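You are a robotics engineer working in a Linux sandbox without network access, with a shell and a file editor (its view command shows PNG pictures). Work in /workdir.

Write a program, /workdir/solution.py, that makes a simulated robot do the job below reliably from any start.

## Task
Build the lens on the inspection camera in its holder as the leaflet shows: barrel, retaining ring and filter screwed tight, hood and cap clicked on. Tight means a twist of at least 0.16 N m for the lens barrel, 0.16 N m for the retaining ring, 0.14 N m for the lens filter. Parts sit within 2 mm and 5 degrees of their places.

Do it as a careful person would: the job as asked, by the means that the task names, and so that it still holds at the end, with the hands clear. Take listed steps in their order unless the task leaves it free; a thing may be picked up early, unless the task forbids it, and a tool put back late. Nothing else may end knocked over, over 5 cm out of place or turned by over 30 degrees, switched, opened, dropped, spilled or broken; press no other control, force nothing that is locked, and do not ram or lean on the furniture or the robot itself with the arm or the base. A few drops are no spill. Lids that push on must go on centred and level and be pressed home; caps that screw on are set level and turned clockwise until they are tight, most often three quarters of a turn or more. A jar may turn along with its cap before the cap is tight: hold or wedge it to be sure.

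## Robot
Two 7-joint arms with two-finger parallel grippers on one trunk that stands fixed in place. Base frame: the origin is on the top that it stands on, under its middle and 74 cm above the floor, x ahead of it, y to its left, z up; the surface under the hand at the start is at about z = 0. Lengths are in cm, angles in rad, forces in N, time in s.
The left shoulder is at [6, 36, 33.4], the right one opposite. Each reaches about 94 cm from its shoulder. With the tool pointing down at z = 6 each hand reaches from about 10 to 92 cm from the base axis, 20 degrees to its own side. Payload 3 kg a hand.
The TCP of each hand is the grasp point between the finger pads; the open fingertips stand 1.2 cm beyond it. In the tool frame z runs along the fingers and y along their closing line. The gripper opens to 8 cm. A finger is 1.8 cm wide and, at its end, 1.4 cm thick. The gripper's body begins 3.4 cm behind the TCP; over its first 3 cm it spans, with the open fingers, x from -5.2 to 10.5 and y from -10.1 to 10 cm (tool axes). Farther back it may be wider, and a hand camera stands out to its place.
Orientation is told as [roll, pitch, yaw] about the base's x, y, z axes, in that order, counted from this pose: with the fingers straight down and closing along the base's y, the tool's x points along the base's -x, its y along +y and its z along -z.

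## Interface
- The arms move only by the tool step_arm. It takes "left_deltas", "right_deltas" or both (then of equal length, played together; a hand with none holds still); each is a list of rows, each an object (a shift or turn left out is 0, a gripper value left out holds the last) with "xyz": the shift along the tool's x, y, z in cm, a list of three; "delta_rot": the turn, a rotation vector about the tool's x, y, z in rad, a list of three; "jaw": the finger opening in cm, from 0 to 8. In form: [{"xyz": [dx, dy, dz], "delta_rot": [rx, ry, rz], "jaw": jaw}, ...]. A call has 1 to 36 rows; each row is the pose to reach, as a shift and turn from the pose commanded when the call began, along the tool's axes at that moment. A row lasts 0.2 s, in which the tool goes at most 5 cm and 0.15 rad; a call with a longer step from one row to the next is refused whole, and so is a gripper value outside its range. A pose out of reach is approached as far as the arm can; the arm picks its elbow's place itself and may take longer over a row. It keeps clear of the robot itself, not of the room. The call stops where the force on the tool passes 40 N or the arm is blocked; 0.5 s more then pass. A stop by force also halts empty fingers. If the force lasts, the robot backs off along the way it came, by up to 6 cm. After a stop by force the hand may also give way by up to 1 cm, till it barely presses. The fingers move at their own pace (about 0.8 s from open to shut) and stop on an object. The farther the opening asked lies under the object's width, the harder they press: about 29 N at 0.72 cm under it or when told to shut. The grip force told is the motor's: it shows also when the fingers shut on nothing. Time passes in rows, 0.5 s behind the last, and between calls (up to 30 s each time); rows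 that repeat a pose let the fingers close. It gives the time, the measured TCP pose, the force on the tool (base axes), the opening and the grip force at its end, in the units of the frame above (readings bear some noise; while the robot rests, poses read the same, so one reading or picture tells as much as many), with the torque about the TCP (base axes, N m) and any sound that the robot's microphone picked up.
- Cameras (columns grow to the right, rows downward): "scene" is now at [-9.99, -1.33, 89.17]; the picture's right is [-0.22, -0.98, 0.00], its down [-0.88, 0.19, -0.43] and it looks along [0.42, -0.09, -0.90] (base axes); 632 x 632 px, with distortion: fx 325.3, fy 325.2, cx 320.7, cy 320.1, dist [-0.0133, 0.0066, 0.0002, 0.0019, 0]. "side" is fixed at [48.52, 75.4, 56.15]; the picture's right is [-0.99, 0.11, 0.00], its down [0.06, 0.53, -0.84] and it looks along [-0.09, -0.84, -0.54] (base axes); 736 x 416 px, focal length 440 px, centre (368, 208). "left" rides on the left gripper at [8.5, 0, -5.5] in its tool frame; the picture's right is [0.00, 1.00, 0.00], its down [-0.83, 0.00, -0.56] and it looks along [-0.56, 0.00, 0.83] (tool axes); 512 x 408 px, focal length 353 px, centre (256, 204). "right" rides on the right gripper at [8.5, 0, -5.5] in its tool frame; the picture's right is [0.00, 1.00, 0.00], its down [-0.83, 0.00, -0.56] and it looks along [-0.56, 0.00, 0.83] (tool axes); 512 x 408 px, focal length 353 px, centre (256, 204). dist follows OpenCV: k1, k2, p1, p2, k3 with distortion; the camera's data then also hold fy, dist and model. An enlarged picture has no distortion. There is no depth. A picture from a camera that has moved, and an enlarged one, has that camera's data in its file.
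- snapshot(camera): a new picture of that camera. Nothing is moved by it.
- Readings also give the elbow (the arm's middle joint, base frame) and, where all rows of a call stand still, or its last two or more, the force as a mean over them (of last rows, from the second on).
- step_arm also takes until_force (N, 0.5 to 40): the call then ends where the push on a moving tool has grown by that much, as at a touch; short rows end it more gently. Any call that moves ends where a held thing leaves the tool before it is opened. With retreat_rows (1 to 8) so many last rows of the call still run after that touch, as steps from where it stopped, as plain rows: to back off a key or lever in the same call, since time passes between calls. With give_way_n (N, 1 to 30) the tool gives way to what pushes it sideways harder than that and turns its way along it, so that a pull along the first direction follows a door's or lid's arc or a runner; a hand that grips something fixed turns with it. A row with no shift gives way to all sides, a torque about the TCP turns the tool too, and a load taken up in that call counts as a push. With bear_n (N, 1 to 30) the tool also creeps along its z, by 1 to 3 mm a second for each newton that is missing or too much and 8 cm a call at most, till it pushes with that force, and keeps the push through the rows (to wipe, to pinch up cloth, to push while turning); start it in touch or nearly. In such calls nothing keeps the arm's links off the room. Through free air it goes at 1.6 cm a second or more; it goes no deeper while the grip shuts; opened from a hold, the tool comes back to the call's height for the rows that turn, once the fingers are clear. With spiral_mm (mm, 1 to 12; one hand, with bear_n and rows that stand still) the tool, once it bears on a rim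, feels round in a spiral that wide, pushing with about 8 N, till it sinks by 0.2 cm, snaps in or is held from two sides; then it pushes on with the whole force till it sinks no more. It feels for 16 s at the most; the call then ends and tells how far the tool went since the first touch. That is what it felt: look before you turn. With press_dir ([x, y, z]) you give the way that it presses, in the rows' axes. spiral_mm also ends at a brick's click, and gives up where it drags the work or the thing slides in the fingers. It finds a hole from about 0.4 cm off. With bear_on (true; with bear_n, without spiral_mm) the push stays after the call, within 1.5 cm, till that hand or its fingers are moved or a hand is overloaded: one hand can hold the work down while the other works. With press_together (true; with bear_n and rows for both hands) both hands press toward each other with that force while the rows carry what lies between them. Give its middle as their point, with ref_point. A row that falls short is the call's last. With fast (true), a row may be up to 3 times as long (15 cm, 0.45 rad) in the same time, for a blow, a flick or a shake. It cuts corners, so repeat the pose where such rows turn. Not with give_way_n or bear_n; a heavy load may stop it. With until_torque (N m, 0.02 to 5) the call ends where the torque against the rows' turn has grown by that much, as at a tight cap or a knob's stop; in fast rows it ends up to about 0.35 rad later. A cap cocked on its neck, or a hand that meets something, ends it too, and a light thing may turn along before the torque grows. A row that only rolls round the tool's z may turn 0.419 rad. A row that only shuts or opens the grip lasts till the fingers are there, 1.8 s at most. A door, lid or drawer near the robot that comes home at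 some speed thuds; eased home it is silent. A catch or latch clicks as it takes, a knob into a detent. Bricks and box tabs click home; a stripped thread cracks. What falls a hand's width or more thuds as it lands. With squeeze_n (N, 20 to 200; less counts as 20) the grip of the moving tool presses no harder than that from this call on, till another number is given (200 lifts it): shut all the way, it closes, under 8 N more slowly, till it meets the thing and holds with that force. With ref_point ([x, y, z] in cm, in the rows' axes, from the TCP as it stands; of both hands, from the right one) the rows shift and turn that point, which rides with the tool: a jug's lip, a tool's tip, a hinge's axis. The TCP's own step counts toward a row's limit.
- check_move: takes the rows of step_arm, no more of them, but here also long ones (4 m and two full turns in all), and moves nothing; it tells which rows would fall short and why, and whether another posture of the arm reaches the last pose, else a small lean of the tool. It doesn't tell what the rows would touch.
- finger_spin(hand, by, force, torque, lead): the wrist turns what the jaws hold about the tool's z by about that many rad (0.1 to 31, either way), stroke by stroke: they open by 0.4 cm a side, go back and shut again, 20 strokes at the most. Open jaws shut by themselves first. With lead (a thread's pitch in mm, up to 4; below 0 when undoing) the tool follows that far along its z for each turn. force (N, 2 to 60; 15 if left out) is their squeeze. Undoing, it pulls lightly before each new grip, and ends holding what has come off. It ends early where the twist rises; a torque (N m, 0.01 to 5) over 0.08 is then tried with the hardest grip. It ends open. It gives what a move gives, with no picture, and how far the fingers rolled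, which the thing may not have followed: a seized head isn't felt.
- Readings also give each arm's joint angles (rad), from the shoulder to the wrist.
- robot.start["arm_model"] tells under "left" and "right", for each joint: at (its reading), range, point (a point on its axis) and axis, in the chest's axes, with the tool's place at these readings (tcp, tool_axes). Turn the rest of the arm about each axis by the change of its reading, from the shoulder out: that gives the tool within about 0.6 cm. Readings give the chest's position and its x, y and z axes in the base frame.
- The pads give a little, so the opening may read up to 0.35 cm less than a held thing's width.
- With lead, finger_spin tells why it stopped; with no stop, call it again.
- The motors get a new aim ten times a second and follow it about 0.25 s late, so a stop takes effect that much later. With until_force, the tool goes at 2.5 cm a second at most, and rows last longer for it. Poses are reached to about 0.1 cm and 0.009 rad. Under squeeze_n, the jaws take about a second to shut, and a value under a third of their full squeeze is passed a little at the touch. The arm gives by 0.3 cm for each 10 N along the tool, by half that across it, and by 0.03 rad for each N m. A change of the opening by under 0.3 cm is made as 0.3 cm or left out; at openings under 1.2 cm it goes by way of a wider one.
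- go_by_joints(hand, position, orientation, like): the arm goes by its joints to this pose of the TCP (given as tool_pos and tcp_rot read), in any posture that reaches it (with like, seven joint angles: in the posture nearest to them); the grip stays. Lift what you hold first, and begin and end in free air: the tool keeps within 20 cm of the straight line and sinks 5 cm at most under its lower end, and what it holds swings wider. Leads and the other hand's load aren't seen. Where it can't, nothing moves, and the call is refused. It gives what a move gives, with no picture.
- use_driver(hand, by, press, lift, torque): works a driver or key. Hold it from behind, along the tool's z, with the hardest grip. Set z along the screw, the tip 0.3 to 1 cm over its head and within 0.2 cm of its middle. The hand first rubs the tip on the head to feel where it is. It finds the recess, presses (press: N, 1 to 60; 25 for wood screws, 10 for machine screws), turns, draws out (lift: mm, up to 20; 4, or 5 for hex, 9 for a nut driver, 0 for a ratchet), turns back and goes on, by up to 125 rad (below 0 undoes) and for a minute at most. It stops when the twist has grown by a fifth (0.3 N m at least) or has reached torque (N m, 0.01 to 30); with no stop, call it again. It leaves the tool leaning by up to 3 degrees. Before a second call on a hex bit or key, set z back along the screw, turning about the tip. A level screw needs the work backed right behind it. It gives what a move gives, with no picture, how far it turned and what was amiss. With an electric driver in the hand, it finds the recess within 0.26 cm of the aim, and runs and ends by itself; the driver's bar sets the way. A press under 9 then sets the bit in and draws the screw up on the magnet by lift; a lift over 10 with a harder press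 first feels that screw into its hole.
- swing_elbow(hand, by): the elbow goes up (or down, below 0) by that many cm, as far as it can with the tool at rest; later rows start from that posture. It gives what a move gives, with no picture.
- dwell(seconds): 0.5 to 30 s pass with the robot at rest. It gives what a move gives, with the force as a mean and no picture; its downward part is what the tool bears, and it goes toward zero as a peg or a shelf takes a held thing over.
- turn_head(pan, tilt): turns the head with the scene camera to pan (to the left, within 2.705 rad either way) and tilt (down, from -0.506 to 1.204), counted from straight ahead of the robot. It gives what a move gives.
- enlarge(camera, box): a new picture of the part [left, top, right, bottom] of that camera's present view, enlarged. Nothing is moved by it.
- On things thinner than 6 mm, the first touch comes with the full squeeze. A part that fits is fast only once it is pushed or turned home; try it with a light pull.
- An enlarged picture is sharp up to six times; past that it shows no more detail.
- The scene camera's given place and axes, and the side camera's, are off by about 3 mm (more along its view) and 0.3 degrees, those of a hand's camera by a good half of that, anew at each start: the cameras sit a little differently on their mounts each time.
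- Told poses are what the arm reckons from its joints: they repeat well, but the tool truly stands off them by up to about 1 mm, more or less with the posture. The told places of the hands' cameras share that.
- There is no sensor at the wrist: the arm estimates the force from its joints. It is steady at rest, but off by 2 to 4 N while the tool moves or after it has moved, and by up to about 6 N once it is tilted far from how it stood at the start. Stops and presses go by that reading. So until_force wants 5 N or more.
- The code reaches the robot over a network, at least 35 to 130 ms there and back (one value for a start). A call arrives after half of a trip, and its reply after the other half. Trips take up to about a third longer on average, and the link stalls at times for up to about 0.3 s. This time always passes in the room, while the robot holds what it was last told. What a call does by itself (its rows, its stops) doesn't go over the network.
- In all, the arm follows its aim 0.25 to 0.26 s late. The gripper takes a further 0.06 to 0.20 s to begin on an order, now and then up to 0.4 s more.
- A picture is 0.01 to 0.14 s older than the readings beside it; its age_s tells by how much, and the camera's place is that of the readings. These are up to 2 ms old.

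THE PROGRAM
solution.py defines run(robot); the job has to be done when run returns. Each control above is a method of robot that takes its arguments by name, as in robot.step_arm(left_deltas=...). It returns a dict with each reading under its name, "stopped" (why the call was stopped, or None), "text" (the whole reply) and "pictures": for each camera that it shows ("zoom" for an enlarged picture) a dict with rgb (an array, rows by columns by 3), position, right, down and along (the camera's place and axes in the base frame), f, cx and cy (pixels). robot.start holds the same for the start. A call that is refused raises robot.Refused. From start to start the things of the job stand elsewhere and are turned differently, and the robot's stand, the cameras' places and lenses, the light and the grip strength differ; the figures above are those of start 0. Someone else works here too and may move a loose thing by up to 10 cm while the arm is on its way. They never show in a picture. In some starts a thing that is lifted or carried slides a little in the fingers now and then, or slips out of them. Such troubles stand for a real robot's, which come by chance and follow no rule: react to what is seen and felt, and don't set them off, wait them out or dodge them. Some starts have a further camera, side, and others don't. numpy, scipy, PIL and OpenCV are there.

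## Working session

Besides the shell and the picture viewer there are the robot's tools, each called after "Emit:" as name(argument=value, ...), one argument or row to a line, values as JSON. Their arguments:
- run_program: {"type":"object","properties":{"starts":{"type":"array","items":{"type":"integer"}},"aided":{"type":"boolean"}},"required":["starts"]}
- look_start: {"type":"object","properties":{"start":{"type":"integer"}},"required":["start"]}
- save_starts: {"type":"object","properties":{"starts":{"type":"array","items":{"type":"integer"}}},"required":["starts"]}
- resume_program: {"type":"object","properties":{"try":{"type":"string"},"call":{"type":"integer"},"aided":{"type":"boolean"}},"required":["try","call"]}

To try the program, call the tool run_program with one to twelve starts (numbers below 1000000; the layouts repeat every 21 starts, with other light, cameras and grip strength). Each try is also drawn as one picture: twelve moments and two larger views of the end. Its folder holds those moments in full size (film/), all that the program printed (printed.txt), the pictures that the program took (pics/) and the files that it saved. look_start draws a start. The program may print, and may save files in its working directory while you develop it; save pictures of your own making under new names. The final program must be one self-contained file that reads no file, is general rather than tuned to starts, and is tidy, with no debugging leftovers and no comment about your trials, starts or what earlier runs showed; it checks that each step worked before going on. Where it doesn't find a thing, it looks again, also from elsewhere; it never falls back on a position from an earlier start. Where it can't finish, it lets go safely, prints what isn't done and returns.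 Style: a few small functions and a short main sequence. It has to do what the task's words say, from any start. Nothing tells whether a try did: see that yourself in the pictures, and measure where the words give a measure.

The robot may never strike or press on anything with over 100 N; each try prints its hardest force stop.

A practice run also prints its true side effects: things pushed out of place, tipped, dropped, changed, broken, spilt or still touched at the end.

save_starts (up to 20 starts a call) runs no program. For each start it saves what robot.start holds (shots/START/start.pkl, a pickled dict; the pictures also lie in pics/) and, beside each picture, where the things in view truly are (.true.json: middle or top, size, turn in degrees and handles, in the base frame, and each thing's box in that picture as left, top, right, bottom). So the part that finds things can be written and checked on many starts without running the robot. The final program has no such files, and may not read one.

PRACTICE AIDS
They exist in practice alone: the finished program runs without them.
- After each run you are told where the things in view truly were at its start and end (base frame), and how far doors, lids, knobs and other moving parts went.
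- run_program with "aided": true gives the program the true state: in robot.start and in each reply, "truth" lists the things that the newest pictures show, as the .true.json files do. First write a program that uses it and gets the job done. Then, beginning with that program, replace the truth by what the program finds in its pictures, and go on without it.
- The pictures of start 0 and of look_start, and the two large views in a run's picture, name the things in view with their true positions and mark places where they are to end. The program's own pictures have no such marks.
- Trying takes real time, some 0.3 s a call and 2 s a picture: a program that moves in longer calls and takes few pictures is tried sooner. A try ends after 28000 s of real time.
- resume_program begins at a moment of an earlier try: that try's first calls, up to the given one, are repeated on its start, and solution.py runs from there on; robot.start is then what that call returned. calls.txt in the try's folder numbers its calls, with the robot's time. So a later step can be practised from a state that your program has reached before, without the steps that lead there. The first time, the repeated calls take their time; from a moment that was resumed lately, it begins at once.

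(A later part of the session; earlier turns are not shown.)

```bash
cd /workdir; cat src/a_head.py src/b_parts.py src/e_arm.py
```

```text
"""Builds the lens on the inspection camera, part by part in the leaflet's order.

Lengths are in cm and angles in rad, in the base frame. Every part is a solid of revolution: it is
found and measured by fitting the outline of its cross-section to the hand cameras' pictures.
"""
import copy
import heapq
import itertools
import math
import re
from dataclasses import dataclass, replace
from functools import cached_property

import cv2
import numpy as np
from scipy.ndimage import maximum_filter
from scipy.optimize import least_squares, linear_sum_assignment
from scipy.spatial.transform import Rotation

UP = np.array([0.0, 0.0, 1.0])
deg = math.radians


class Trouble(Exception):
    """A step did not work."""


# ---------------------------------------------------------------- geometry

def unit(v):
    v = np.asarray(v, float)
    return v / (np.linalg.norm(v, axis=-1, keepdims=True) + 1e-12)


def turn(rotvec):
    return cv2.Rodrigues(np.asarray(rotvec, float))[0]


def rotvec(R):
    return Rotation.from_matrix(R).as_rotvec()


def aligning(a, b):
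    """The least turn that takes direction a to b."""
    return Rotation.align_vectors([b], [a])[0].as_matrix()


def heading(yaw):
    return np.array([math.cos(yaw), math.sin(yaw), 0.0])


def tool_axes(yaw, tilt=0.0):
    """Fingers down and closing level; a positive tilt lifts the hand's camera side."""
    return turn(yaw * UP) @ turn([0, tilt, 0]) @ np.diag([-1.0, 1.0, -1.0])


def yaw_of(R):
    return math.atan2(-R[0, 1], R[1, 1])


def axes_about(axis):
    x = unit(np.cross([0, 1, 0] if abs(axis[1]) < 0.9 else [1, 0, 0], axis))
    return np.stack([x, np.cross(axis, x), axis], 1)


def grid(*values):
    return np.stack(np.meshgrid(*values, indexing="ij"), -1).reshape(-1, len(values))


def span(reach, step):
    n = math.ceil(reach / step)
    return np.arange(-n, n + 1) * step


def apart(a, b):
    return math.hypot(a[0] - b[0], a[1] - b[1])




# ---------------------------------------------------------------- the parts

@dataclass(eq=False)
class Part:
    name: str
    profile: list                   # the cross-section's corners (radius, height), anticlockwise
    colour: tuple
    seat: float = 0.0               # height of its foot once built in
    grip: float = 0.6               # height of the fingertips over its foot
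    joint: str = "set"              # or "screw" or "click"
    patch: tuple = None             # radius, height and colour of a second colour on it
    bands: tuple = ()               # radius and height of the circles at which its colour changes
    ends_alike: bool = False        # in outline
    knurl: float = None             # height of a knurled band that tells its ends apart
    astray: bool = False            # once lost, it may rest in any way
    foot: np.ndarray = None
    axis: np.ndarray = None
    among: tuple = ()               # other parts that may hide some of it

    def __post_init__(self):
        self.profile = np.array(self.profile, float)
        self.radius, self.height = self.profile.max(0)
        r, z = self.profile.T
        self.width = 2 * r[z >= self.grip].max()                # between the fingers
        self.shoulder = z[2 * r > self.width - 0.05].max()      # up to where it is that wide
        self.jaw = 2 * self.radius + 1.4                        # an opening that clears it
        self.tall = self.height > 2 * self.radius

    @property
    def middle(self):
        return self.foot + self.axis * self.height / 2

    @property
    def top(self):
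        return self.foot + self.axis * self.height

    @property
    def depth(self):
        """How far under its middle its lowest point is."""
        r, z = self.profile.T
        return max(r * math.hypot(*self.axis[:2]) + (self.height / 2 - z) * self.axis[2])

    @property
    def lowest(self):
        return self.middle[2] - self.depth

    def at(self, foot, axis=UP):
        return replace(self, foot=foot, axis=axis)

    def turned(self, axis):
        return self.at(self.middle - axis * self.height / 2, axis)

    def swung(self, by, pivot):
        return self.at(pivot + turn(by) @ (self.foot - pivot), turn(by) @ self.axis)

    def centred(self):
        """As the closing fingers leave it, in the tool's frame."""
        return self.at(self.foot * [1, 0, 1], unit(self.axis * [1, 0, 1]))

    def move_to(self, seen):
        self.foot, self.axis = (seen.foot, seen.axis) if seen else (None, None)

    def lying(self, yaw):
        """Its axis when it lies on its side."""
        return min((unit(heading(yaw) + slope * UP) for slope in span(0.06, 0.015)), key=lambda a: self.at(UP, a).depth)

    def settled(self, axis):
        """The axis nearest to this one with which it rests on the bench."""
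        return np.sign(axis[2]) * UP if abs(axis[2]) > 0.7 else self.lying(math.atan2(axis[1], axis[0]))

    def resting(self, place, axis=UP):
        return self.at(place + self.at(place, axis).depth * UP - axis * self.height / 2, axis)


def cell(height, bore):
    return [(bore, 0), (1.1, 0), (1.2, 0.1), (1.2, 0.4), (1.65, 0.4), (1.7, 0.45), (1.7, height - 0.05),
            (1.65, height), (1.33, height), (1.24, height - 0.09), (1.24, height - 0.45), (bore, height - 0.45)]


def ring(height, *band):
    return [(2.1, 0), (2.35, 0), *band, (2.35, height - 0.04), (2.31, height), (2.14, height), (2.1, height - 0.04)]


BLACK, SILVER = (26, 26, 26), (175, 175, 175)
RIDGES = 48                         # of a knurl
MOUNT = Part("camera's mount", [(0, 0), (1.75, 0), (1.75, 0.54), (1.69, 0.6), (1.32, 0.6), (1.24, 0.52), (1.24, 0.1), (0, 0.1)],
             SILVER, 4.6, patch=(3.3, -2.4, (170, 135, 75)))
PARTS = [
    Part("rear lens cell", cell(1.4, 0), (125, 29, 23), 4.8),
    Part("short spacer", cell(1.2, 0.95), (150, 115, 35), 5.8),
    Part("second lens cell", cell(1.6, 0), (38, 80, 155), 6.6),
    Part("aperture stop", cell(1.3, 0.38), BLACK, 7.8),
    Part("third lens cell", cell(1.4, 0), (34, 110, 54), 8.7),
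    Part("long spacer", cell(1.8, 0.95), SILVER, 9.7),
    Part("front lens cell", cell(1.6, 0), (105, 58, 128), 11.1),
    Part("lens barrel", [(1.8, 0), (2.39, 0), (2.39, 0.84), (2.33, 0.9), (2.05, 0.9), (2.05, 8.13), (1.98, 8.2), (1.79, 8.2)],
         BLACK, 4.4, 6.0, "screw", (2.05, 7.8, SILVER), [(2.05, 7.43), (2.05, 8.11)]),
    Part("iris ring", ring(1.4, (2.4, 0.08), (2.4, 0.58), (2.35, 0.6)), BLACK, 5.3, 0.7, ends_alike=True, knurl=0.35),
    Part("scale ring", ring(1.2), SILVER, 6.7, 0.5, ends_alike=True),
    Part("focus ring", ring(3.6, (2.41, 0.3), (2.41, 3.3), (2.35, 3.32)), BLACK, 7.9, 1.8, ends_alike=True),
    Part("retaining ring", [(2.1, 0), (2.35, 0), (2.39, 0.57), (2.39, 1.32), (2.33, 1.41), (2.05, 1.41), (2.05, 1.92), (1.97, 2),
                            (1.68, 2), (1.68, 1.45), (1.4, 1.45), (1.4, 1), (2.1, 1)],
         (190, 105, 22), 11.7, 0.5, "screw", None, [(2.05, 1.46), (2.05, 1.9)]),
    Part("lens filter", [(2.1, 0), (2.35, 0), (2.39, 0.1), (2.39, 0.82), (2.33, 0.9), (2.03, 0.9), (2.03, 1.4), (1.8, 1.4),
                         (1.8, 1.02), (0, 1.02), (0, 0.6), (2.1, 0.6)], SILVER, 13.14, 0.25, "screw"),
    Part("lens hood", [(2.09, 0), (2.4, 0), (2.4, 0.7), (2.7, 1.3), (2.7, 2.6), (2.52, 2.6), (2.52, 1.3), (2.09, 0.7)],
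         BLACK, 14.05, 1.4, "click"),
    Part("dust cap", [(0, 0), (2.47, 0), (2.47, 0.5), (2.69, 0.5), (2.69, 1.2), (2.6, 1.3), (0, 1.3)],
         (205, 168, 48), 16.17, 0.7, "click"),
]


# ---------------------------------------------------------------- arms

CAMERA_PLACE = np.array([8.5, 0.0, -5.5])
CAMERA_AXES = turn([0, -0.5974, 0]) @ np.array([[0.0, -1.0, 0.0], [1.0, 0.0, 0.0], [0.0, 0.0, 1.0]])
TIP = 1.2                                   # the fingertips' end beyond the TCP
PALM = 3.4                                  # the gripper's body behind it
SQUEEZE = 25                                # N
ELBOW, WRIST = 2, 4                         # the joints that swing the elbow aside and turn the wrist about the forearm
KINDS = np.array([(ELBOW, 0), (ELBOW, 1.5), (ELBOW, -1.5), (WRIST, 2.6), (WRIST, -2.6), (WRIST, 2), (WRIST, -2)])


def hand_balls(jaw):
    """Points of the hand in the tool's frame, each with the room that it needs."""
    fingers = [(x, way * (jaw / 2 + y * thick), z, 0) for x in (-0.9, 0, 0.9) for y in (0, 0.5, 1) for way in (1, -1)
               for z, thick in ((TIP, 1.4), (0, 1.45), (-1, 1.8), (-2.2, 2.4))]
    body = [(x, y, z, 0.5) for x, z in ((-2.1, -3.8), (2.1, -3.8), (-2.8, -8), (2.8, -8)) for y in np.linspace(-9.8, 9.8, 11)]
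    boxes = [(x, y, z, 0.45) for x, front in ((-4.95, -5), (7, -5.8), (10.1, -5.9)) for y in (-1.8, 1.8) for z in (front, -9.3)]
    return np.array([*fingers, *body, *boxes, (5, 0, -7, 2.2), (0, 7, -13, 3.5), (0, -7, -13, 3.5)])


def placed(balls, poses):
    """The tool's balls at each of these poses."""
    p, R = (np.array(values) for values in zip(*poses))
    return np.dstack([p[:, None] + balls[:, :3] @ R.transpose(0, 2, 1), np.tile(balls[:, 3], (len(p), 1))])


def line(start, end, step=3.0):
    """Poses after start up to end, on a straight line."""
    (p0, R0), (p, R) = start, end
    w = rotvec(R0.T @ R)
    n = math.ceil(max(np.linalg.norm(p - p0) / step, np.linalg.norm(w) / 0.14, 1))
    return [(p0 + (p - p0) * k / n, R0 @ turn(w * k / n)) for k in range(1, n + 1)]


def divided(postures, step):
    """The postures after the first, with as many between them as keeps each joint's steps so small."""
    return np.concatenate([np.linspace(a, b, math.ceil(abs(b - a).max() / step + 1e-6) + 1)[1:]
                           for a, b in zip(postures, postures[1:])])


def raised(pose, by):
    return pose[0] + by * UP, pose[1]


class Linkage:
    """An arm's kinematics; postures are rows of joint angles, not a number where there is none."""

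    def __init__(self, start, name):
        self.side = 1 if name == "left" else -1
        self.model = {key: np.array(value) for key, value in start["arm_model"][name].items()}
        self.chest = np.array(start["chest position"])
        self.shoulder = self.model["point"][0] + self.chest

    def bearing(self, p):
        return math.atan2(p[1] - self.shoulder[1], p[0] - self.shoulder[0])

    def facing(self, p, twist=0.0):
        """The tool's axes, fingers down, at p; with no twist the camera is on the shoulder's side."""
        return tool_axes(self.bearing(p) + self.side * twist)

    def twist(self, p, R):
        return math.remainder(self.side * (yaw_of(R) - self.bearing(p)), math.tau)

    def chain(self, postures):
        """The joints' places and axes and the tool's poses."""
        turns = (postures - self.model["at"]).T[..., None] * self.model["axis"][:, None]
        turns = Rotation.from_rotvec(turns.reshape(-1, 3)).as_matrix().reshape(7, -1, 3, 3)
        R, t, places, axes = np.tile(np.eye(3), (len(postures), 1, 1)), self.chest, [], []
        for axis, place, step in zip(self.model["axis"], self.model["point"], turns):
            places.append(R @ place + t)
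            axes.append(R @ axis)
            R = R @ step
            t = places[-1] - R @ place
        return np.array(places), np.array(axes), R @ self.model["tcp"] + t, R @ self.model["tool_axes"].T

    def poses(self, postures):
        return list(zip(*self.chain(postures)[2:]))

    def solve(self, p, R, postures, fixed=-1):
        """The postures near these that reach the pose while the fixed joint stays."""
        free = np.arange(7) != np.reshape(fixed, (-1, 1, 1))
        for _ in range(20):
            places, axes, tcp, tool = self.chain(postures)
            error = np.hstack([(p - tcp) / 100, rotvec(R @ tool.transpose(0, 2, 1))])[..., None]
            there = np.linalg.norm(error, axis=1) < 0.002
            if there.all():
                break
            J = np.dstack([np.cross(axes, tcp - places) / 100, axes]).transpose(1, 2, 0) * free
            step = (J.transpose(0, 2, 1) @ np.linalg.solve(J @ J.transpose(0, 2, 1) + 1e-4 * np.eye(6), error))[..., 0]
            step *= ~there / np.maximum(1, 2 * abs(step).max(1, keepdims=True))
            postures = np.clip(postures + step, *(self.model["range"] + [0.04, -0.04]).T)
        return np.where(there, postures, np.nan)

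    def postures(self, path):
        """For each kind of posture that can follow the path, its postures along it: the elbow up, or the wrist turned."""
        (p, R), (fixed, wrist) = path[0], KINDS.T
        first, middle = -self.side * self.bearing(p - 21 * R[:, 2]), self.model["range"][6].mean()
        last = (self.side * yaw_of(R) + first - wrist - middle + math.pi) % math.tau + middle - math.pi
        seeds = np.column_stack(np.broadcast_arrays(first, 0.2, 0, 2.6, wrist, 0.3, last))
        result = self.solve(p, R, seeds, fixed)[:, None]
        for pose in path[1:]:
            result = result[np.isfinite(result[:, -1, 0])]
            if len(result):
                result = np.hstack([result, self.solve(*pose, result[:, -1])[:, None]])
        return result[np.isfinite(result[:, -1, 0])]

    def link_balls(self, postures):
        """Balls that hold the arm from its elbow to the hand."""
        places, axes, tcp, R = self.chain(postures)
        elbow, wrist, forearm, inward, along = places[3], places[4], -self.side * axes[4], -self.side * axes[5], R[..., 2]
        return np.stack([np.column_stack([middle, np.full(len(tcp), radius)]) for middle, radius in (
            (elbow + 5.5 * axes[3], 6), (elbow - 5.5 * axes[3], 6), (wrist - 34 * forearm, 6), (wrist - 25 * forearm, 6),
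            (wrist - 14 * forearm + 7 * inward, 5), (wrist + 7.5 * inward, 6), (wrist, 5.7),
            (tcp - 13 * along, 5), (tcp - 19 * along, 5.5), (tcp - 25 * along, 5.5))], 1)


class Arm(Linkage):
    """One arm with its gripper and hand camera."""

    def __init__(self, robot, name, readings):
        super().__init__(robot.start, name)
        self.robot, self.name, self.readings = robot, name, readings
        self.camera_error = np.zeros(6)
        self.mount = None                   # the mount's top by this arm's reckoning
        self.offsets = [np.zeros(3)]
        self.aim = self.pose()
        self.load = None                    # what it holds, posed in the tool's frame
        self.trail = []                     # the postures by which it came
        self.snapped = False
        p = self.shoulder * [1, 1, 0] + ([40, 14, 37] if name == "left" else [43, 3, 37])
        self.home = p, self.facing(p)

    def read(self, what):
        return np.array(self.readings[f"{self.name}_{what}"])

    def pose(self):
        R = Rotation.from_euler("xyz", self.read("tcp_rot")).as_matrix() @ tool_axes(0)
        return self.read("tool_pos") + np.median(self.offsets[-5:], 0), R

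    def call(self, control, **arguments):
        try:
            reply = getattr(self.robot, control)(**arguments)
        except self.robot.Refused as refusal:
            raise Trouble(f"a move was refused: {refusal}")
        self.readings.update(reply)
        self.snapped |= "snap" in str(reply.get("heard"))
        return reply

    # -- pictures

    def picture(self, point=None, radius=None):
        """The whole view, or the enlarged surroundings of a point."""
        if point is None:
            told = self.robot.snapshot(camera=self.name)["pictures"][self.name]
        else:
            view = self.view(*self.pose())
            half = np.clip(view.scale(point) * radius, 20, 204) * np.array([512 / 408, 1])
            middle = np.clip(view.project(point), half, [512, 408] - half)
            box = [int(round(v)) for v in (*(middle - half), *(middle + half))]
            told = self.robot.enlarge(camera=self.name, box=box)["pictures"]["zoom"]
        axes = np.stack([told["right"], told["down"], told["along"]], 1)
        tcp = told["position"] - axes @ CAMERA_AXES.T @ CAMERA_PLACE
        self.offsets.append(tcp - self.read("tool_pos"))
        picture = Picture(np.array(told["position"]), axes, told["f"], (told["cx"], told["cy"]), told["rgb"])
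        return picture.corrected(self.camera_error)

    def view(self, p, R):
        """The camera as it would stand at this pose of the tool."""
        return Picture(p + R @ CAMERA_PLACE, R @ CAMERA_AXES, 353.0, (256, 204)).corrected(self.camera_error)

    # -- moves

    def rows(self, path):
        p0, R0 = self.aim
        return [{"xyz": list(R0.T @ (p - p0)), "delta_rot": list(rotvec(R0.T @ R))} for p, R in path]

    def objections(self, path):
        return self.robot.check_move(**{f"{self.name}_deltas": self.rows(path)})["text"]

    def follow(self, path, step=4.5, jaw=None, **options):
        """Goes along a path; returns why it was stopped, if it was."""
        dense = [pose for start, end in zip([self.aim, *path], path) for pose in line(start, end, step)]
        for first in range(0, len(dense), 36):
            part = dense[first:first + 36]
            rows = self.rows(part)
            if jaw is not None:
                rows[0]["jaw"] = jaw
            stopped = self.call("step_arm", **{f"{self.name}_deltas": rows}, **options)["stopped"]
            self.settle(None if stopped else part[-1])
            if stopped:
                return stopped
        return None

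    def settle(self, aim=None):
        """Keeps track of the commanded pose, which the measured one follows only roughly."""
        p, R = self.pose()
        if aim is None or np.linalg.norm(p - aim[0]) > 0.3:
            self.aim = p, R
        else:
            self.aim = aim[0] + 0.3 * (p - aim[0]), turn(0.3 * rotvec(R @ aim[1].T)) @ aim[1]

    def go(self, path, **options):
        """Goes along a path through free air and checks that it arrived."""
        stopped = self.follow(path, **options)
        if stopped or np.linalg.norm(self.pose()[0] - path[-1][0]) > 1:
            raise Trouble(f"the {self.name} hand did not arrive: {stopped or 'out of reach'}")

    def swing(self, postures, goal):
        """Goes by its joints through these postures to the goal, in shorter legs where long ones are refused.
        Returns whether it got there."""
        self.trail, legs = postures, list(divided(postures, 1.2))
        while legs:
            p, R = self.poses(legs[0][None])[0] if legs[1:] else goal
            angles = Rotation.from_matrix(R @ tool_axes(0).T).as_euler("xyz")
            try:
                reply = self.call("go_by_joints", hand=self.name, position=list(p), orientation=list(angles), like=list(legs[0]))
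            except Trouble:
                log("  refused", p, legs[0])  #dev
                left = legs[0] - self.read("joint angles")
                if abs(left).max() < 0.3:
                    return False
                legs.insert(0, legs[0] - left / 2)
                continue
            self.settle((p, R))
            if reply["stopped"]:
                raise Trouble(f"the {self.name} arm was stopped: {reply['stopped']}")
            legs.pop(0)
        return True

    def home_in(self, pose):
        """Takes up what the arm fell short of a pose."""
        for _ in range(2):
            miss = (pose[0] - self.pose()[0]) * [1, 1, 0]
            if np.linalg.norm(miss) > 0.05:
                self.go([(self.aim[0] + miss, pose[1])])

    def rise(self, by, **options):
        self.go([raised(self.aim, by)], step=2, **options)

    def grip(self, jaw, **options):
        self.follow([self.aim], jaw=jaw, **options)

    def open(self):
        if self.read("finger_gap") < 7.8:
            self.grip(8)

    def spin(self, **arguments):
        before = self.aim  #dev
        reply = self.call("finger_spin", hand=self.name, **arguments)
        self.settle()
        log("  spin", reply["fingers rolled"], reply["strokes"], self.pose()[0] - before[0], self.read("tcp_rot")[:2] * 100)  #dev
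        return reply

    # -- the load

    def holds(self, fully=False):
        """Whether the fingers' gap fits the load: at its full width, or else also at its narrower end."""
        return self.load.width - (0.4 if fully else 1.1) < self.read("finger_gap") < 2 * self.load.radius + 0.2

    def grasp(self, part):
        """Shuts the fingers on the part, which they swivel on the bench and centre."""
        self.grip(0, squeeze_n=SQUEEZE)
        log("  gap", self.read("finger_gap"), self.read("grasp_force"))  #dev
        p, R = self.pose()
        lever = np.cross(part.axis, UP) @ R[:, 1]
        self.hold(part.swung(UP * (part.axis @ R[:, 1]) * lever / (lever ** 2 + 0.05), p))
        self.load = self.load.centred()
        if not self.holds():
            raise Trouble(f"the fingers missed the {part.name}")

    def release(self, jaw):
        self.load = None
        self.grip(jaw)

    def hold(self, part):
        """Notes where the part sits in the hand."""
        p, R = self.pose()
        self.load = part.at(R.T @ (part.foot - p), R.T @ part.axis)

    def carried(self):
        p, R = self.pose()
        return self.load.at(p + R @ self.load.foot, R @ self.load.axis)

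    def bringing(self, foot, R):
        """The tool's pose with these axes that brings the load's foot there."""
        return foot - R @ self.load.foot, R

    def righted(self, R, axis=UP):
        """The axes nearest to R that give the load this axis."""
        return aligning(R @ self.load.axis, axis) @ R
```

```bash
cd /workdir; cat src/f_plan.py src/d_bench.py
```

```text
# ---------------------------------------------------------------- planning

FREE_POSTURES = ((-0.2, 0, 2.8, 0, 0.55, 0), (-0.3, 0, 2.3, 0, 1.15, 0))     # from the second joint on; the hand is low, or high


def part_balls(part):
    rims = np.repeat([[part.radius, z] for z in (0, part.height / 2, part.height)], 8, 0)
    return np.column_stack([part.foot + revolve(part, rims, np.arange(24) * math.tau / 8), np.zeros(24)])


def standing(part):
    return part.axis[2] > 0.7


def end_grasps(part):
    """Yields the tool's poses on a part that rests on an end, each with how awkward it is."""
    up = part.axis * np.sign(part.axis[2])
    base, frame = part.middle - part.height / 2 * up, aligning(UP, up)
    for yaw, tilt in np.radians(grid(range(0, 360, 10), (0, -32, -25, -18, -10, 10, 20, 33, 42, 48, 52, 57))):
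        R = frame @ tool_axes(yaw, tilt)
        if abs(R[2, 1]) < 0.2:
            tips = max(part.grip - 0.15 * (tilt != 0), 0.25) if standing(part) else 0.25
            under_palm = part.height - (PALM - 0.6 - part.radius * abs(math.sin(tilt))) / math.cos(tilt)
            height = max(tips + TIP * math.cos(tilt) + 0.9 * abs(math.sin(tilt)), under_palm)
            back = 0.5 * (tilt > 0.7) * heading(yaw)        # so the pads' lowest corners meet the part's middle
            awkward = (3 + 2 * abs(tilt)) * (tilt != 0) if standing(part) else 2 + 3 * (deg(-30) < tilt < deg(50))
            yield (base + frame @ (height * UP + back), R), awkward
            if tilt == 0 and base[2] + height - TIP < TRAY_RIM < base[2] + part.height - 0.2:
                yield (base * [1, 1, 0] + (TRAY_RIM + TIP + 0.05) * UP, tool_axes(yaw)), awkward + 3.5


def side_grasps(part):
    """The same for a part that lies on its side."""
    level, hand = tool_axes(math.atan2(part.axis[1], part.axis[0])), hand_balls(8)[:, :3]
    for end, lean, roll, skew in np.radians(grid((0, 180), (-30, -15, 0, 15, 30, 45, 52), (0, -18, 18), (0, -25, 25))):
        R = turn(skew * UP) @ turn(roll * part.axis) @ turn(-lean * np.cross(part.axis, UP)) @ turn(end * UP) @ level
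        if part.tall:                                       # a leaning palm has to clear the end
            places = [2.5, part.height / 2, part.height - 2] if abs(lean) < 0.3 else [part.height - 2 if lean > 0 else 2]
        else:
            places = [] if skew else [part.shoulder / 2]
        for along in places:
            p = part.foot + along * part.axis - abs(roll) * 1.5 * R[:, 2]
            stays_down = ((p + hand @ R.T - part.foot) @ part.axis).min() < 1 if part.tall else lean < 0.5
            awkward = 2.95 + (part.height - along) / 4 - 2 * lean + 4 * abs(roll) + 4 * abs(skew) + 2 * stays_down
            yield (p, R), awkward
            if not part.tall:
                yield (p + 0.7 * UP, R), awkward + 2


def grasps(part):
    """A grasp's awkwardness is 0 if it can build the part in, and under 2.5 if it can turn it toward standing."""
    return end_grasps(part) if abs(part.axis[2]) > 0.7 else side_grasps(part)


def setting(arm, place, R):
    """The pose with these axes that sets the load on the place, and how far it falls where the hand cannot get so low."""
    pose = arm.bringing(arm.load.resting(place, R @ arm.load.axis).foot, R)
    balls = placed(hand_balls(arm.load.jaw), [pose])[0]
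    fall = max(0, place[2] + 0.1 - min(balls[:, 2] - balls[:, 3]))
    return raised(pose, fall), fall


def attitudes(arm):
    """The tool's axes that leave the load standing, or tipping onto its foot; else lying, or upside down."""
    load = arm.load
    axes = [turn([0, lean, 0]) @ UP for lean in np.radians([0] if load.tall else [0, 20, -20, 35, -35])]
    holds = [arm.righted(tool_axes(0), axis) for axis in (*axes, load.lying(0), load.lying(math.pi), -UP)]
    return [R for R in holds if R[2, 2] < 0 and setting(arm, np.zeros(3), R)[1] < (0.2 if load.tall else 0.9)]


def withdrawn(pose, by=6):
    """The pose drawn back along the fingers, from where the hand's camera looks at the grasp's place."""
    return raised((pose[0] - by * pose[1][:, 2], pose[1]), by / 4)


class Planner:
    """Finds grasps, places and paths at which the whole arm is clear of the bench and the other arm."""

    def __init__(self, bench, arms):
        self.bench, self.arms = bench, arms
        self.whim = 0                       # grows with each failed try, and varies the choices

    def hand_room(self, load, poses, jaw, but=(), above=0.12):
        balls = np.r_[hand_balls(jaw), part_balls(load)] if load else hand_balls(jaw)
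        return self.bench.clearance(placed(balls, poses), but, above)

    def link_room(self, arm, postures):
        other, balls = self.arms[arm is self.arms[0]], arm.link_balls(postures)
        hand = np.array([(0, 0, -1, 5.5), (0, 7, -6, 5), (0, -7, -6, 5), (8, 0, -7, 4.5), (-3, 0, -7, 4)])
        others = np.r_[other.link_balls(other.read("joint angles")[None])[0], placed(hand, [other.aim])[0]]
        own = np.hstack([balls, placed(hand, arm.poses(postures))])[:, :, None]
        between = np.linalg.norm(own[..., :3] - others[:, :3], axis=-1) - own[..., 3] - others[:, 3]
        return np.minimum(self.bench.clearance(balls), between.min((1, 2)) - 2)

    def postures(self, arm, path):
        """The postures at the path's start from which the arm's links stay clear along it."""
        return [along[0] for along in arm.postures(path) if self.link_room(arm, along).min() > 0]

    def ladder(self, arm, posture, jaw):
        """Ever higher postures over this one; farther out, or with a straighter wrist, where that is needed."""
        rungs = [posture]
        straighter, fixed, ahead, outward = grid([0, 1], [ELBOW, WRIST], [0, 1], range(0, 12, 2)).T
        for rise in (3, 4, 5, 7, 10):
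            seeds = np.tile(rungs[-1], (len(fixed), 1))
            seeds[:, WRIST + 1] *= 1 - 0.7 * straighter
            _, _, (p, *_), R = arm.chain(seeds)
            shifts = outward[:, None] * np.where(ahead[:, None], heading(0), heading(arm.bearing(p)))
            higher = arm.solve(p + rise * UP + shifts, R, seeds, fixed)
            solved = np.isfinite(higher[:, 0])
            if solved.any():
                room = np.minimum(self.hand_room(arm.load, arm.poses(higher[solved]), jaw), self.link_room(arm, higher[solved]))
                rungs.append(higher[solved][np.argmax(np.minimum(room, 1.8) - (outward / 20 + straighter / 2)[solved])])
        return rungs[1:]

    def route(self, arm, goal, jaw, height):
        """The postures of a short, clear way to this one, or None. Only near its ends may it be tight or under that height."""
        start = arm.read("joint angles")
        ends = arm.poses(np.array([start, goal]))
        tight, links = self.hand_room(arm.load, ends, jaw), min(0, self.link_room(arm, start[None])[0] - 0.3)
        nodes = [start, goal, *arm.trail, *self.ladder(arm, start, jaw), *self.ladder(arm, goal, jaw)]
        nodes += [np.r_[-arm.side * arm.bearing(p) + aside, rest] for p, _ in ends for aside in (0, -0.5, 0.5) for rest in FREE_POSTURES]

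        def clear(a, b):
            postures = divided([nodes[a], nodes[b]], 0.05)
            poses = arm.poses(postures)
            off = np.array([[np.linalg.norm(p - end) for end, _ in ends] for p, _ in poses])
            needed = np.minimum(1.5, (tight + 0.05 * off).min(1)) - 0.15
            room = self.hand_room(arm.load, poses, jaw, above=np.minimum(height, 1 + off.min(1, keepdims=True) / 4))
            return (room > needed).all() and self.link_room(arm, postures).min() > links

        queue, reached = [(0, 0, [1])], set()
        while queue:
            _, length, way = heapq.heappop(queue)
            if way[0] not in reached and (len(way) == 1 or clear(*way[:2])):
                if way[0] == 0:
                    return [nodes[k] for k in way]
                reached.add(way[0])
                for k, node in enumerate(nodes):
                    longer = length + 0.2 + np.linalg.norm(node - nodes[way[0]])
                    heapq.heappush(queue, (longer + np.linalg.norm(node - start), longer, [k, *way]))
        return None

    def picks(self, part, arms, last_used=None):
        """Ways to take the part, the best first, as (arm, pose, jaw, awkwardness)."""
        centred, awkward = zip(*grasps(part))
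        awkward = np.add(awkward, self.bench.is_propped(part))
        choices, width = [], 2 * part.radius
        for jaw, aside, fuss in ((part.jaw, 0, 0), (width + 0.7, 0, 0.7), (8, 3.65 - part.radius, 2), (8, part.radius - 3.65, 2)):
            poses = [(p + aside * R[:, 1], R) for p, R in centred]
            rooms = np.min([self.hand_room(None, [raised(pose, by) for pose in poses], opening, [part])
                            for by, opening in ((0, width), (0, jaw), (2.5, jaw), (5, jaw))], 0)
            if aside:                                       # the closing fingers shove the part that far
                shoved = [part_balls(part) + [*(aside * R[:, 1] + 0.3 * UP), 0] for _, R in centred]
                rooms = np.minimum(rooms, self.bench.clearance(np.array(shoved), [part], 0))
            for arm, (pose, room, extra) in itertools.product(arms, zip(poses, rooms, awkward)):
                wrist = np.linalg.norm(pose[0] - 21 * pose[1][:, 2] - arm.shoulder)
                if room > 0.03 and 14 < wrist < 78:
                    cost = extra + fuss + 2.5 * max(0, 0.9 - room) + 2 * (room < 0.15) + abs(arm.twist(*pose)) / 5
                    cost += wrist / 40 + (wrist < 33) + 0.2 * (arm is not last_used)
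                    cost += self.whim / 3 * math.cos(yaw_of(pose[1]) - 2.4 * self.whim)
                    choices.append((cost, (arm, pose, jaw, extra)))
        return [choice for _, choice in sorted(choices, key=lambda choice: choice[0])]

    def places(self, arm):
        """Free places on the bench at which this arm can take its load from above, the nearest first."""
        places = self.bench.floor(grid(np.arange(10, 60, 2.0), np.arange(-56, 57, 2.0), [0]))
        room = np.min([block.distance(places + 0.5 * UP) for block in self.bench.obstacles()], 0) - arm.load.radius
        space = np.min([block.distance(places + 6 * UP) for block in self.bench.furniture()], 0)
        reach = np.linalg.norm((places - arm.shoulder)[:, :2], axis=1)
        good = (room > 1.2) & (space > 6) & (29 < reach) & (reach < 62)
        good &= np.linalg.norm((places - self.bench.mount.foot)[:, :2], axis=1) > 15
        cost = np.linalg.norm(places - arm.aim[0], axis=1) / 10 - np.minimum(room, 4.5) - np.minimum(places[:, 0], 24) / 5
        cost += self.whim * np.cos(places[:, 1] / 3 + 2.4 * self.whim)
        return places[good][np.argsort(cost[good])]

    def within_reach(self, part, arms=None, awkward=math.inf, among=150):
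        """Whether the part can be taken with a grasp less awkward than that."""
        poses = [(arm, pose) for arm, pose, _, extra in self.picks(part, arms or self.arms) if extra < awkward]
        return any(self.postures(arm, [withdrawn(pose), pose]) for arm, pose in poses[:among])

    def will_be_barred(self, part):
        """Whether the part can be taken now, but not when its turn has come."""
        later = copy.copy(self.bench)
        later.built = later.parts[:later.parts.index(part)]
        return not Planner(later, self.arms).within_reach(part) and self.within_reach(part)

    def rests(self, arm):
        """Yields places for the load where it is better to take, each with the pose that sets it down there."""
        for axes, place in itertools.product(attitudes(arm), self.places(arm)[:120]):
            for twist in np.radians([0, -30, 30, -60, 60, -90, 90, -120, 120, -150, 150, 180]):
                R = turn(UP * (arm.bearing(place) + arm.side * twist - yaw_of(axes))) @ axes
                part, (pose, _) = arm.load.resting(place, arm.load.settled(R @ arm.load.axis)), setting(arm, place, R)
                rooms = (self.hand_room(load, [raised(pose, by), withdrawn(pose)], part.jaw) for load, by in ((None, 0.1), (arm.load, 0.6)))
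                if all(room.min() > 0.6 for room in rooms) and self.postures(arm, [pose]):
                    if self.within_reach(part, [arm], 0.1 if standing(part) else 2.5, 30):
                        yield part, pose
                    elif standing(part):
                        break


# ---------------------------------------------------------------- the bench

@dataclass
class Block:
    """A box whose edges along its z are rounded; with no width it is a cylinder."""
    middle: np.ndarray
    axes: np.ndarray
    half: tuple
    rounding: float = 0.0

    def distance(self, points):
        x, y, z = np.moveaxis(abs((points - self.middle) @ self.axes) - self.half, -1, 0)
        side = np.hypot(np.maximum(x, 0), np.maximum(y, 0)) + np.minimum(np.maximum(x, y), 0) - self.rounding
        return np.hypot(np.maximum(side, 0), np.maximum(z, 0)) + np.minimum(np.maximum(side, z), 0)


def upright(x, y, yaw, half_x, half_y, top, rounding=0.0):
    return Block(np.array([x, y, 0]), turn(yaw * UP), (half_x, half_y, top), rounding)


def body(part):
    return Block(part.middle, axes_about(part.axis), (0, 0, part.height / 2), part.radius)


BENCH_WIDTH = 120.0
TRAY_FLOOR, TRAY_RIM, RIM_WIDTH = 0.8, 1.7, 1.3
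LEAFLET_WIDTH, LEAFLET_LENGTH, LEAFLET_LEAN, LEAFLET_DEPTH = 42.0, 29.7, deg(26.5), 19.3
PIXEL = 0.2                                 # of views from the top


def top_view(z):
    xs, ys = np.arange(-4, 72, PIXEL), np.arange(-76, 76, PIXEL)
    return grid(xs, ys, [z]).reshape(len(xs), len(ys), 3)


def find_limits(pictures):
    """How far the bench's top goes to the right and to the left, from the change of colour at both its edges."""
    xs, shifts, evidence = np.arange(4, 63, 1.0), span(17, 0.25), 0
    for edge in (-BENCH_WIDTH / 2, BENCH_WIDTH / 2):
        points = grid(xs, shifts + edge, [0]).reshape(len(xs), len(shifts), 3)
        steps = np.ma.masked_invalid([p.colours(points + [0, 1, 0]) - p.colours(points - [0, 1, 0]) for p in pictures])
        steps = np.linalg.norm(np.ma.median(np.ma.median(steps, 0), 0).filled(0), axis=1)
        evidence += np.convolve(steps / steps.max(), np.ones(7), "same")
    return shifts[evidence.argmax()] + np.array([-1, 1]) * (BENCH_WIDTH / 2 - 0.6)


def find_leaflet(pictures):
    """The middle of its lower edge and its heading, from the paper's bright border."""
    up = np.array([math.sin(LEAFLET_LEAN), 0, math.cos(LEAFLET_LEAN)])
    border = [([0, y, 0], -up) for y in np.linspace(-0.47, 0.47, 16) * LEAFLET_WIDTH]
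    border += [(s * up + [0, way * LEAFLET_WIDTH / 2, 0], [0, way, 0]) for s in range(1, 16, 2) for way in (1, -1)]
    points, outward = np.moveaxis(np.array(border), 1, 0)
    best, reach = np.array([48.0, 0.0, 0.0]), np.array([16, 28, 0.25])
    for step in (1.0, 0.2):
        poses = best + grid(span(reach[0], step), span(reach[1], step), span(reach[2], step / 20))
        turned = Rotation.from_rotvec(poses[:, 2:] * UP).as_matrix().transpose(0, 2, 1)
        inside, outside = ((points + way * step * outward) @ turned + poses[:, None] * [1, 1, 0] for way in (-1, 1))
        rise = sum(np.nan_to_num(np.clip((p.colours(inside) - p.colours(outside))[..., 0], -0.3, 0.3)) for p in pictures)
        best, reach = poses[rise.sum(1).argmax()], np.array([1.2, 1.2, 0.06])
    return best


def find_trays(pictures, limits):
    """The outer rectangles of the reddish trays."""
    points = top_view(TRAY_RIM)
    redness = np.fmin.reduce([picture.colours(points) @ [1, -1, 0] for picture in pictures])
    mask = (redness > 0.3) & (limits[0] < points[..., 1]) & (points[..., 1] < limits[1])
    trays = []
    for contour in cv2.findContours(mask.astype(np.uint8), cv2.RETR_EXTERNAL, cv2.CHAIN_APPROX_NONE)[0]:
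        if cv2.contourArea(contour) * PIXEL ** 2 > 150:
            rim = points[contour[:, 0, 1], contour[:, 0, 0]]
            middle, size, yaw = cv2.minAreaRect(rim[:, :2].astype(np.float32))
            fit = least_squares(lambda v: upright(*v, 99).distance(rim) + PIXEL / 2,
                                [*middle, deg(yaw), size[0] / 2, size[1] / 2], loss="cauchy", f_scale=0.15)
            trays.append(upright(*fit.x, TRAY_RIM))
    return trays


def find_spots(picture):
    """Places where edges of all directions lie close together."""
    points = top_view(1.5)
    tones = picture.colours(points)
    seen = cv2.erode(np.isfinite(tones[..., 0]).astype(np.uint8), np.ones((7, 7)))
    field = cv2.GaussianBlur(edge_field(np.nan_to_num(tones), 0.7, 0.15) * seen[..., None], (0, 0), 1.8 / PIXEL)
    busy = field[..., 2] - np.hypot(field[..., 0], field[..., 1])
    peaks = (busy == maximum_filter(busy, 15)) & (busy > 0.06) & (cv2.erode(seen, np.ones((29, 29))) > 0)
    return points[peaks][np.argsort(-busy[peaks])]


def ways_to_rest(part):
    """Yields sets of axes that the part may have, each with how likely that is and whether it is propped up then."""
    yield [UP], 1, False
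    if part.tall or part.astray:
        along_x = part.lying(0)
        yield [turn(yaw * UP) @ along_x for yaw in np.radians(range(0, 360, 10))], 1, False
    if part.astray:
        leans = range(78, 103, 6) if part.tall else range(15, 180, 15)
        yield [-UP], 0.95, False
        yield [turn(lean * heading(yaw)) @ UP for lean, yaw in np.radians(grid(leans, range(0, 360, 15)))], 0.8, True


class Bench:
    """What stands where."""

    def __init__(self):
        self.parts = [replace(part) for part in PARTS]
        self.mount, self.built, self.trays = replace(MOUNT), [], []
        self.misses = []                    # parts as they were sought in vain
        self.limits = [-52.0, 52.0]
        self.fixtures = [upright(-3, 0, 0, 0, 0, 16, 8.5), upright(-8, 0, 0, 3, 0, 90, 5.5)]
        for y in (-36, 36):
            self.fixtures += [upright(6, y, 0, 0, 0, 28, 10.1), upright(-1, y, 0, 6, 2, 9, 7.5)]
        self.leaflet = [upright(90, 0, 0, 48, 200, 27)]

    def learn(self, pictures):
        self.limits = find_limits(pictures)
        self.trays = find_trays(pictures, self.limits)
        x, y, yaw = find_leaflet(pictures)
        axes = turn(yaw * UP) @ turn([0, LEAFLET_LEAN, 0])
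        self.leaflet = [Block([x, y, 0] + axes[:, 0] * 6.5, axes, (7, LEAFLET_WIDTH / 2 + 0.5, LEAFLET_LENGTH + 0.5)),
                        upright(x + LEAFLET_DEPTH + 20, 0, 0, 20, 200, 200)]

    def floor(self, points):
        """The points moved onto the mat or the tray under them."""
        points = points * [1, 1, 0]
        within = sum((tray.distance(points) < -RIM_WIDTH / 2 for tray in self.trays), 0 * points[..., 0])
        return points + np.multiply.outer(within * TRAY_FLOOR, UP)

    def at_rest(self, part):
        """The part as it would rest on the mat or the tray under it."""
        return part.resting(self.floor(part.middle), part.settled(part.axis))

    def is_propped(self, part):
        rest = self.at_rest(part)
        return abs(rest.middle[2] - part.middle[2]) > 0.2 or rest.axis @ part.axis < math.cos(deg(4))

    def furniture(self):
        wall, next_bench = upright(0, self.limits[0] - 20, 0, 200, 20, 200), upright(0, self.limits[1] + 22, 0, 200, 20, 12)
        return [*self.fixtures, *self.leaflet, wall, next_bench]

    def obstacles(self, but=()):
        blocks = self.furniture()
        for tray, way in itertools.product(self.trays, (1, -1)):
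            for along in np.eye(3)[:2]:
                middle = tray.middle + tray.axes @ (way * along * tray.half - way * along * RIM_WIDTH / 2)
                blocks.append(Block(middle, tray.axes, np.where(along, RIM_WIDTH / 2, tray.half)))
        if self.mount.foot is not None and self.mount not in but:
            steps = (6.3, 0.8), (4.7, 2.3), (3.6, 5.2), (3, self.lens_height())
            blocks += [upright(*self.mount.foot[:2], 0, 0, 0, top, radius) for radius, top in steps]
        return blocks + [body(part) for part in self.loose() if part.foot is not None and part not in but]

    def clearance(self, balls, but=(), above=0.12):
        """How far balls (x, y, z, radius) stay from everything, as the least over their last axis."""
        points, radii = balls[..., :3], balls[..., 3]
        middle = points.reshape(-1, 3).mean(0)
        near = (np.linalg.norm(points - middle, axis=-1) + radii).max() + 2
        free = np.min([block.distance(points) for block in self.obstacles(but) if block.distance(middle) < near] + [radii + 2], 0)
        return (np.where(points[..., 2] - radii < self.floor(points)[..., 2] + above, -1, free) - radii).min(-1)

    def loose(self):
        return [part for part in self.parts if part not in self.built]

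    def named(self, name):
        return next(part for part in self.parts if part.name == name)

    def lens_height(self):
        return max(part.seat + part.height for part in (self.mount, *self.built))

    def front(self):
        """The part that the next one has to enter or pass over."""
        return [part for part in (self.mount, *self.built) if part.seat + part.height > self.lens_height() - 0.3][-1]

    def near_lens(self, part, reach):
        return part.foot is not None and apart(part.middle, self.mount.foot) < reach

    def in_sight(self, point, eye):
        """Whether a part can lie there and be seen; the leaflet's drawings are no parts."""
        return (min(block.distance(point) for block in self.furniture()) > 0.5
                and self.leaflet[0].distance(np.linspace(point, eye, 30)).min() > 0)

    def guesses(self, part, spot, picture, reach):
        """Yields the part as it best fits the picture around this spot, in each way that it may rest, with a score."""
        spot, steps = spot * [1, 1, 0], span(reach, 0.15)
        shifts = self.floor(spot + grid(steps, steps, [0])) - spot
        if part is self.mount:
            shifts[:, 2] = part.seat
        for axes, likely, propped in ways_to_rest(part):
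            guesses = [part.resting(spot, axis) for axis in axes]
            seen, score = recognise(guesses, picture, shifts, **LOOSELY if propped else {})
            if propped and score > 0.15:
                seen, score = polish(seen, score, picture, self.floor(seen.middle)[2])
                prop = min(block.distance(seen.middle) for block in self.obstacles([part]))
                score *= 1 if prop < max(part.radius, part.height / 2) + 0.3 else 0.65
            elif part is not self.mount:
                seen = self.at_rest(seen)
            if part.ends_alike and seen.axis @ (UP + 3 * (UP if part.axis is None else part.axis)) < 0:
                seen = seen.turned(-seen.axis)
            yield seen, score * likely * self.in_sight(seen.middle, picture.position)

    def lose(self, part):
        self.misses.append(replace(part))
        part.move_to(None)

    def trust(self, seen):
        return 0.5 ** sum(miss.name == seen.name and apart(miss.middle, seen.middle) < 3 for miss in self.misses)

    def assign(self, sightings):
        """Gives each loose part one of the places where something was seen, so that all together fit best."""
        parts, places, best = self.loose(), [], {}
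        for part, seen, score in sorted(sightings, key=lambda sighting: -sighting[2]):
            if score > 0.15 and not self.near_lens(seen, 5):
                same = [min(place.distance(seen.middle), body(seen).distance(place.middle)) < 0.7 for place in places]
                k = (same + [True]).index(True)
                places[k:k + 1] = places[k:k + 1] or [body(seen)]
                best.setdefault((part, k), (seen, score * self.trust(seen)))
        scores = [[best.get((part, k), (None, 0))[1] for k in range(len(places) + len(parts))] for part in parts]
        for part, k in zip(parts, linear_sum_assignment(scores, maximize=True)[1]):
            if (part, k) in best:
                part.move_to(best[part, k][0])
```

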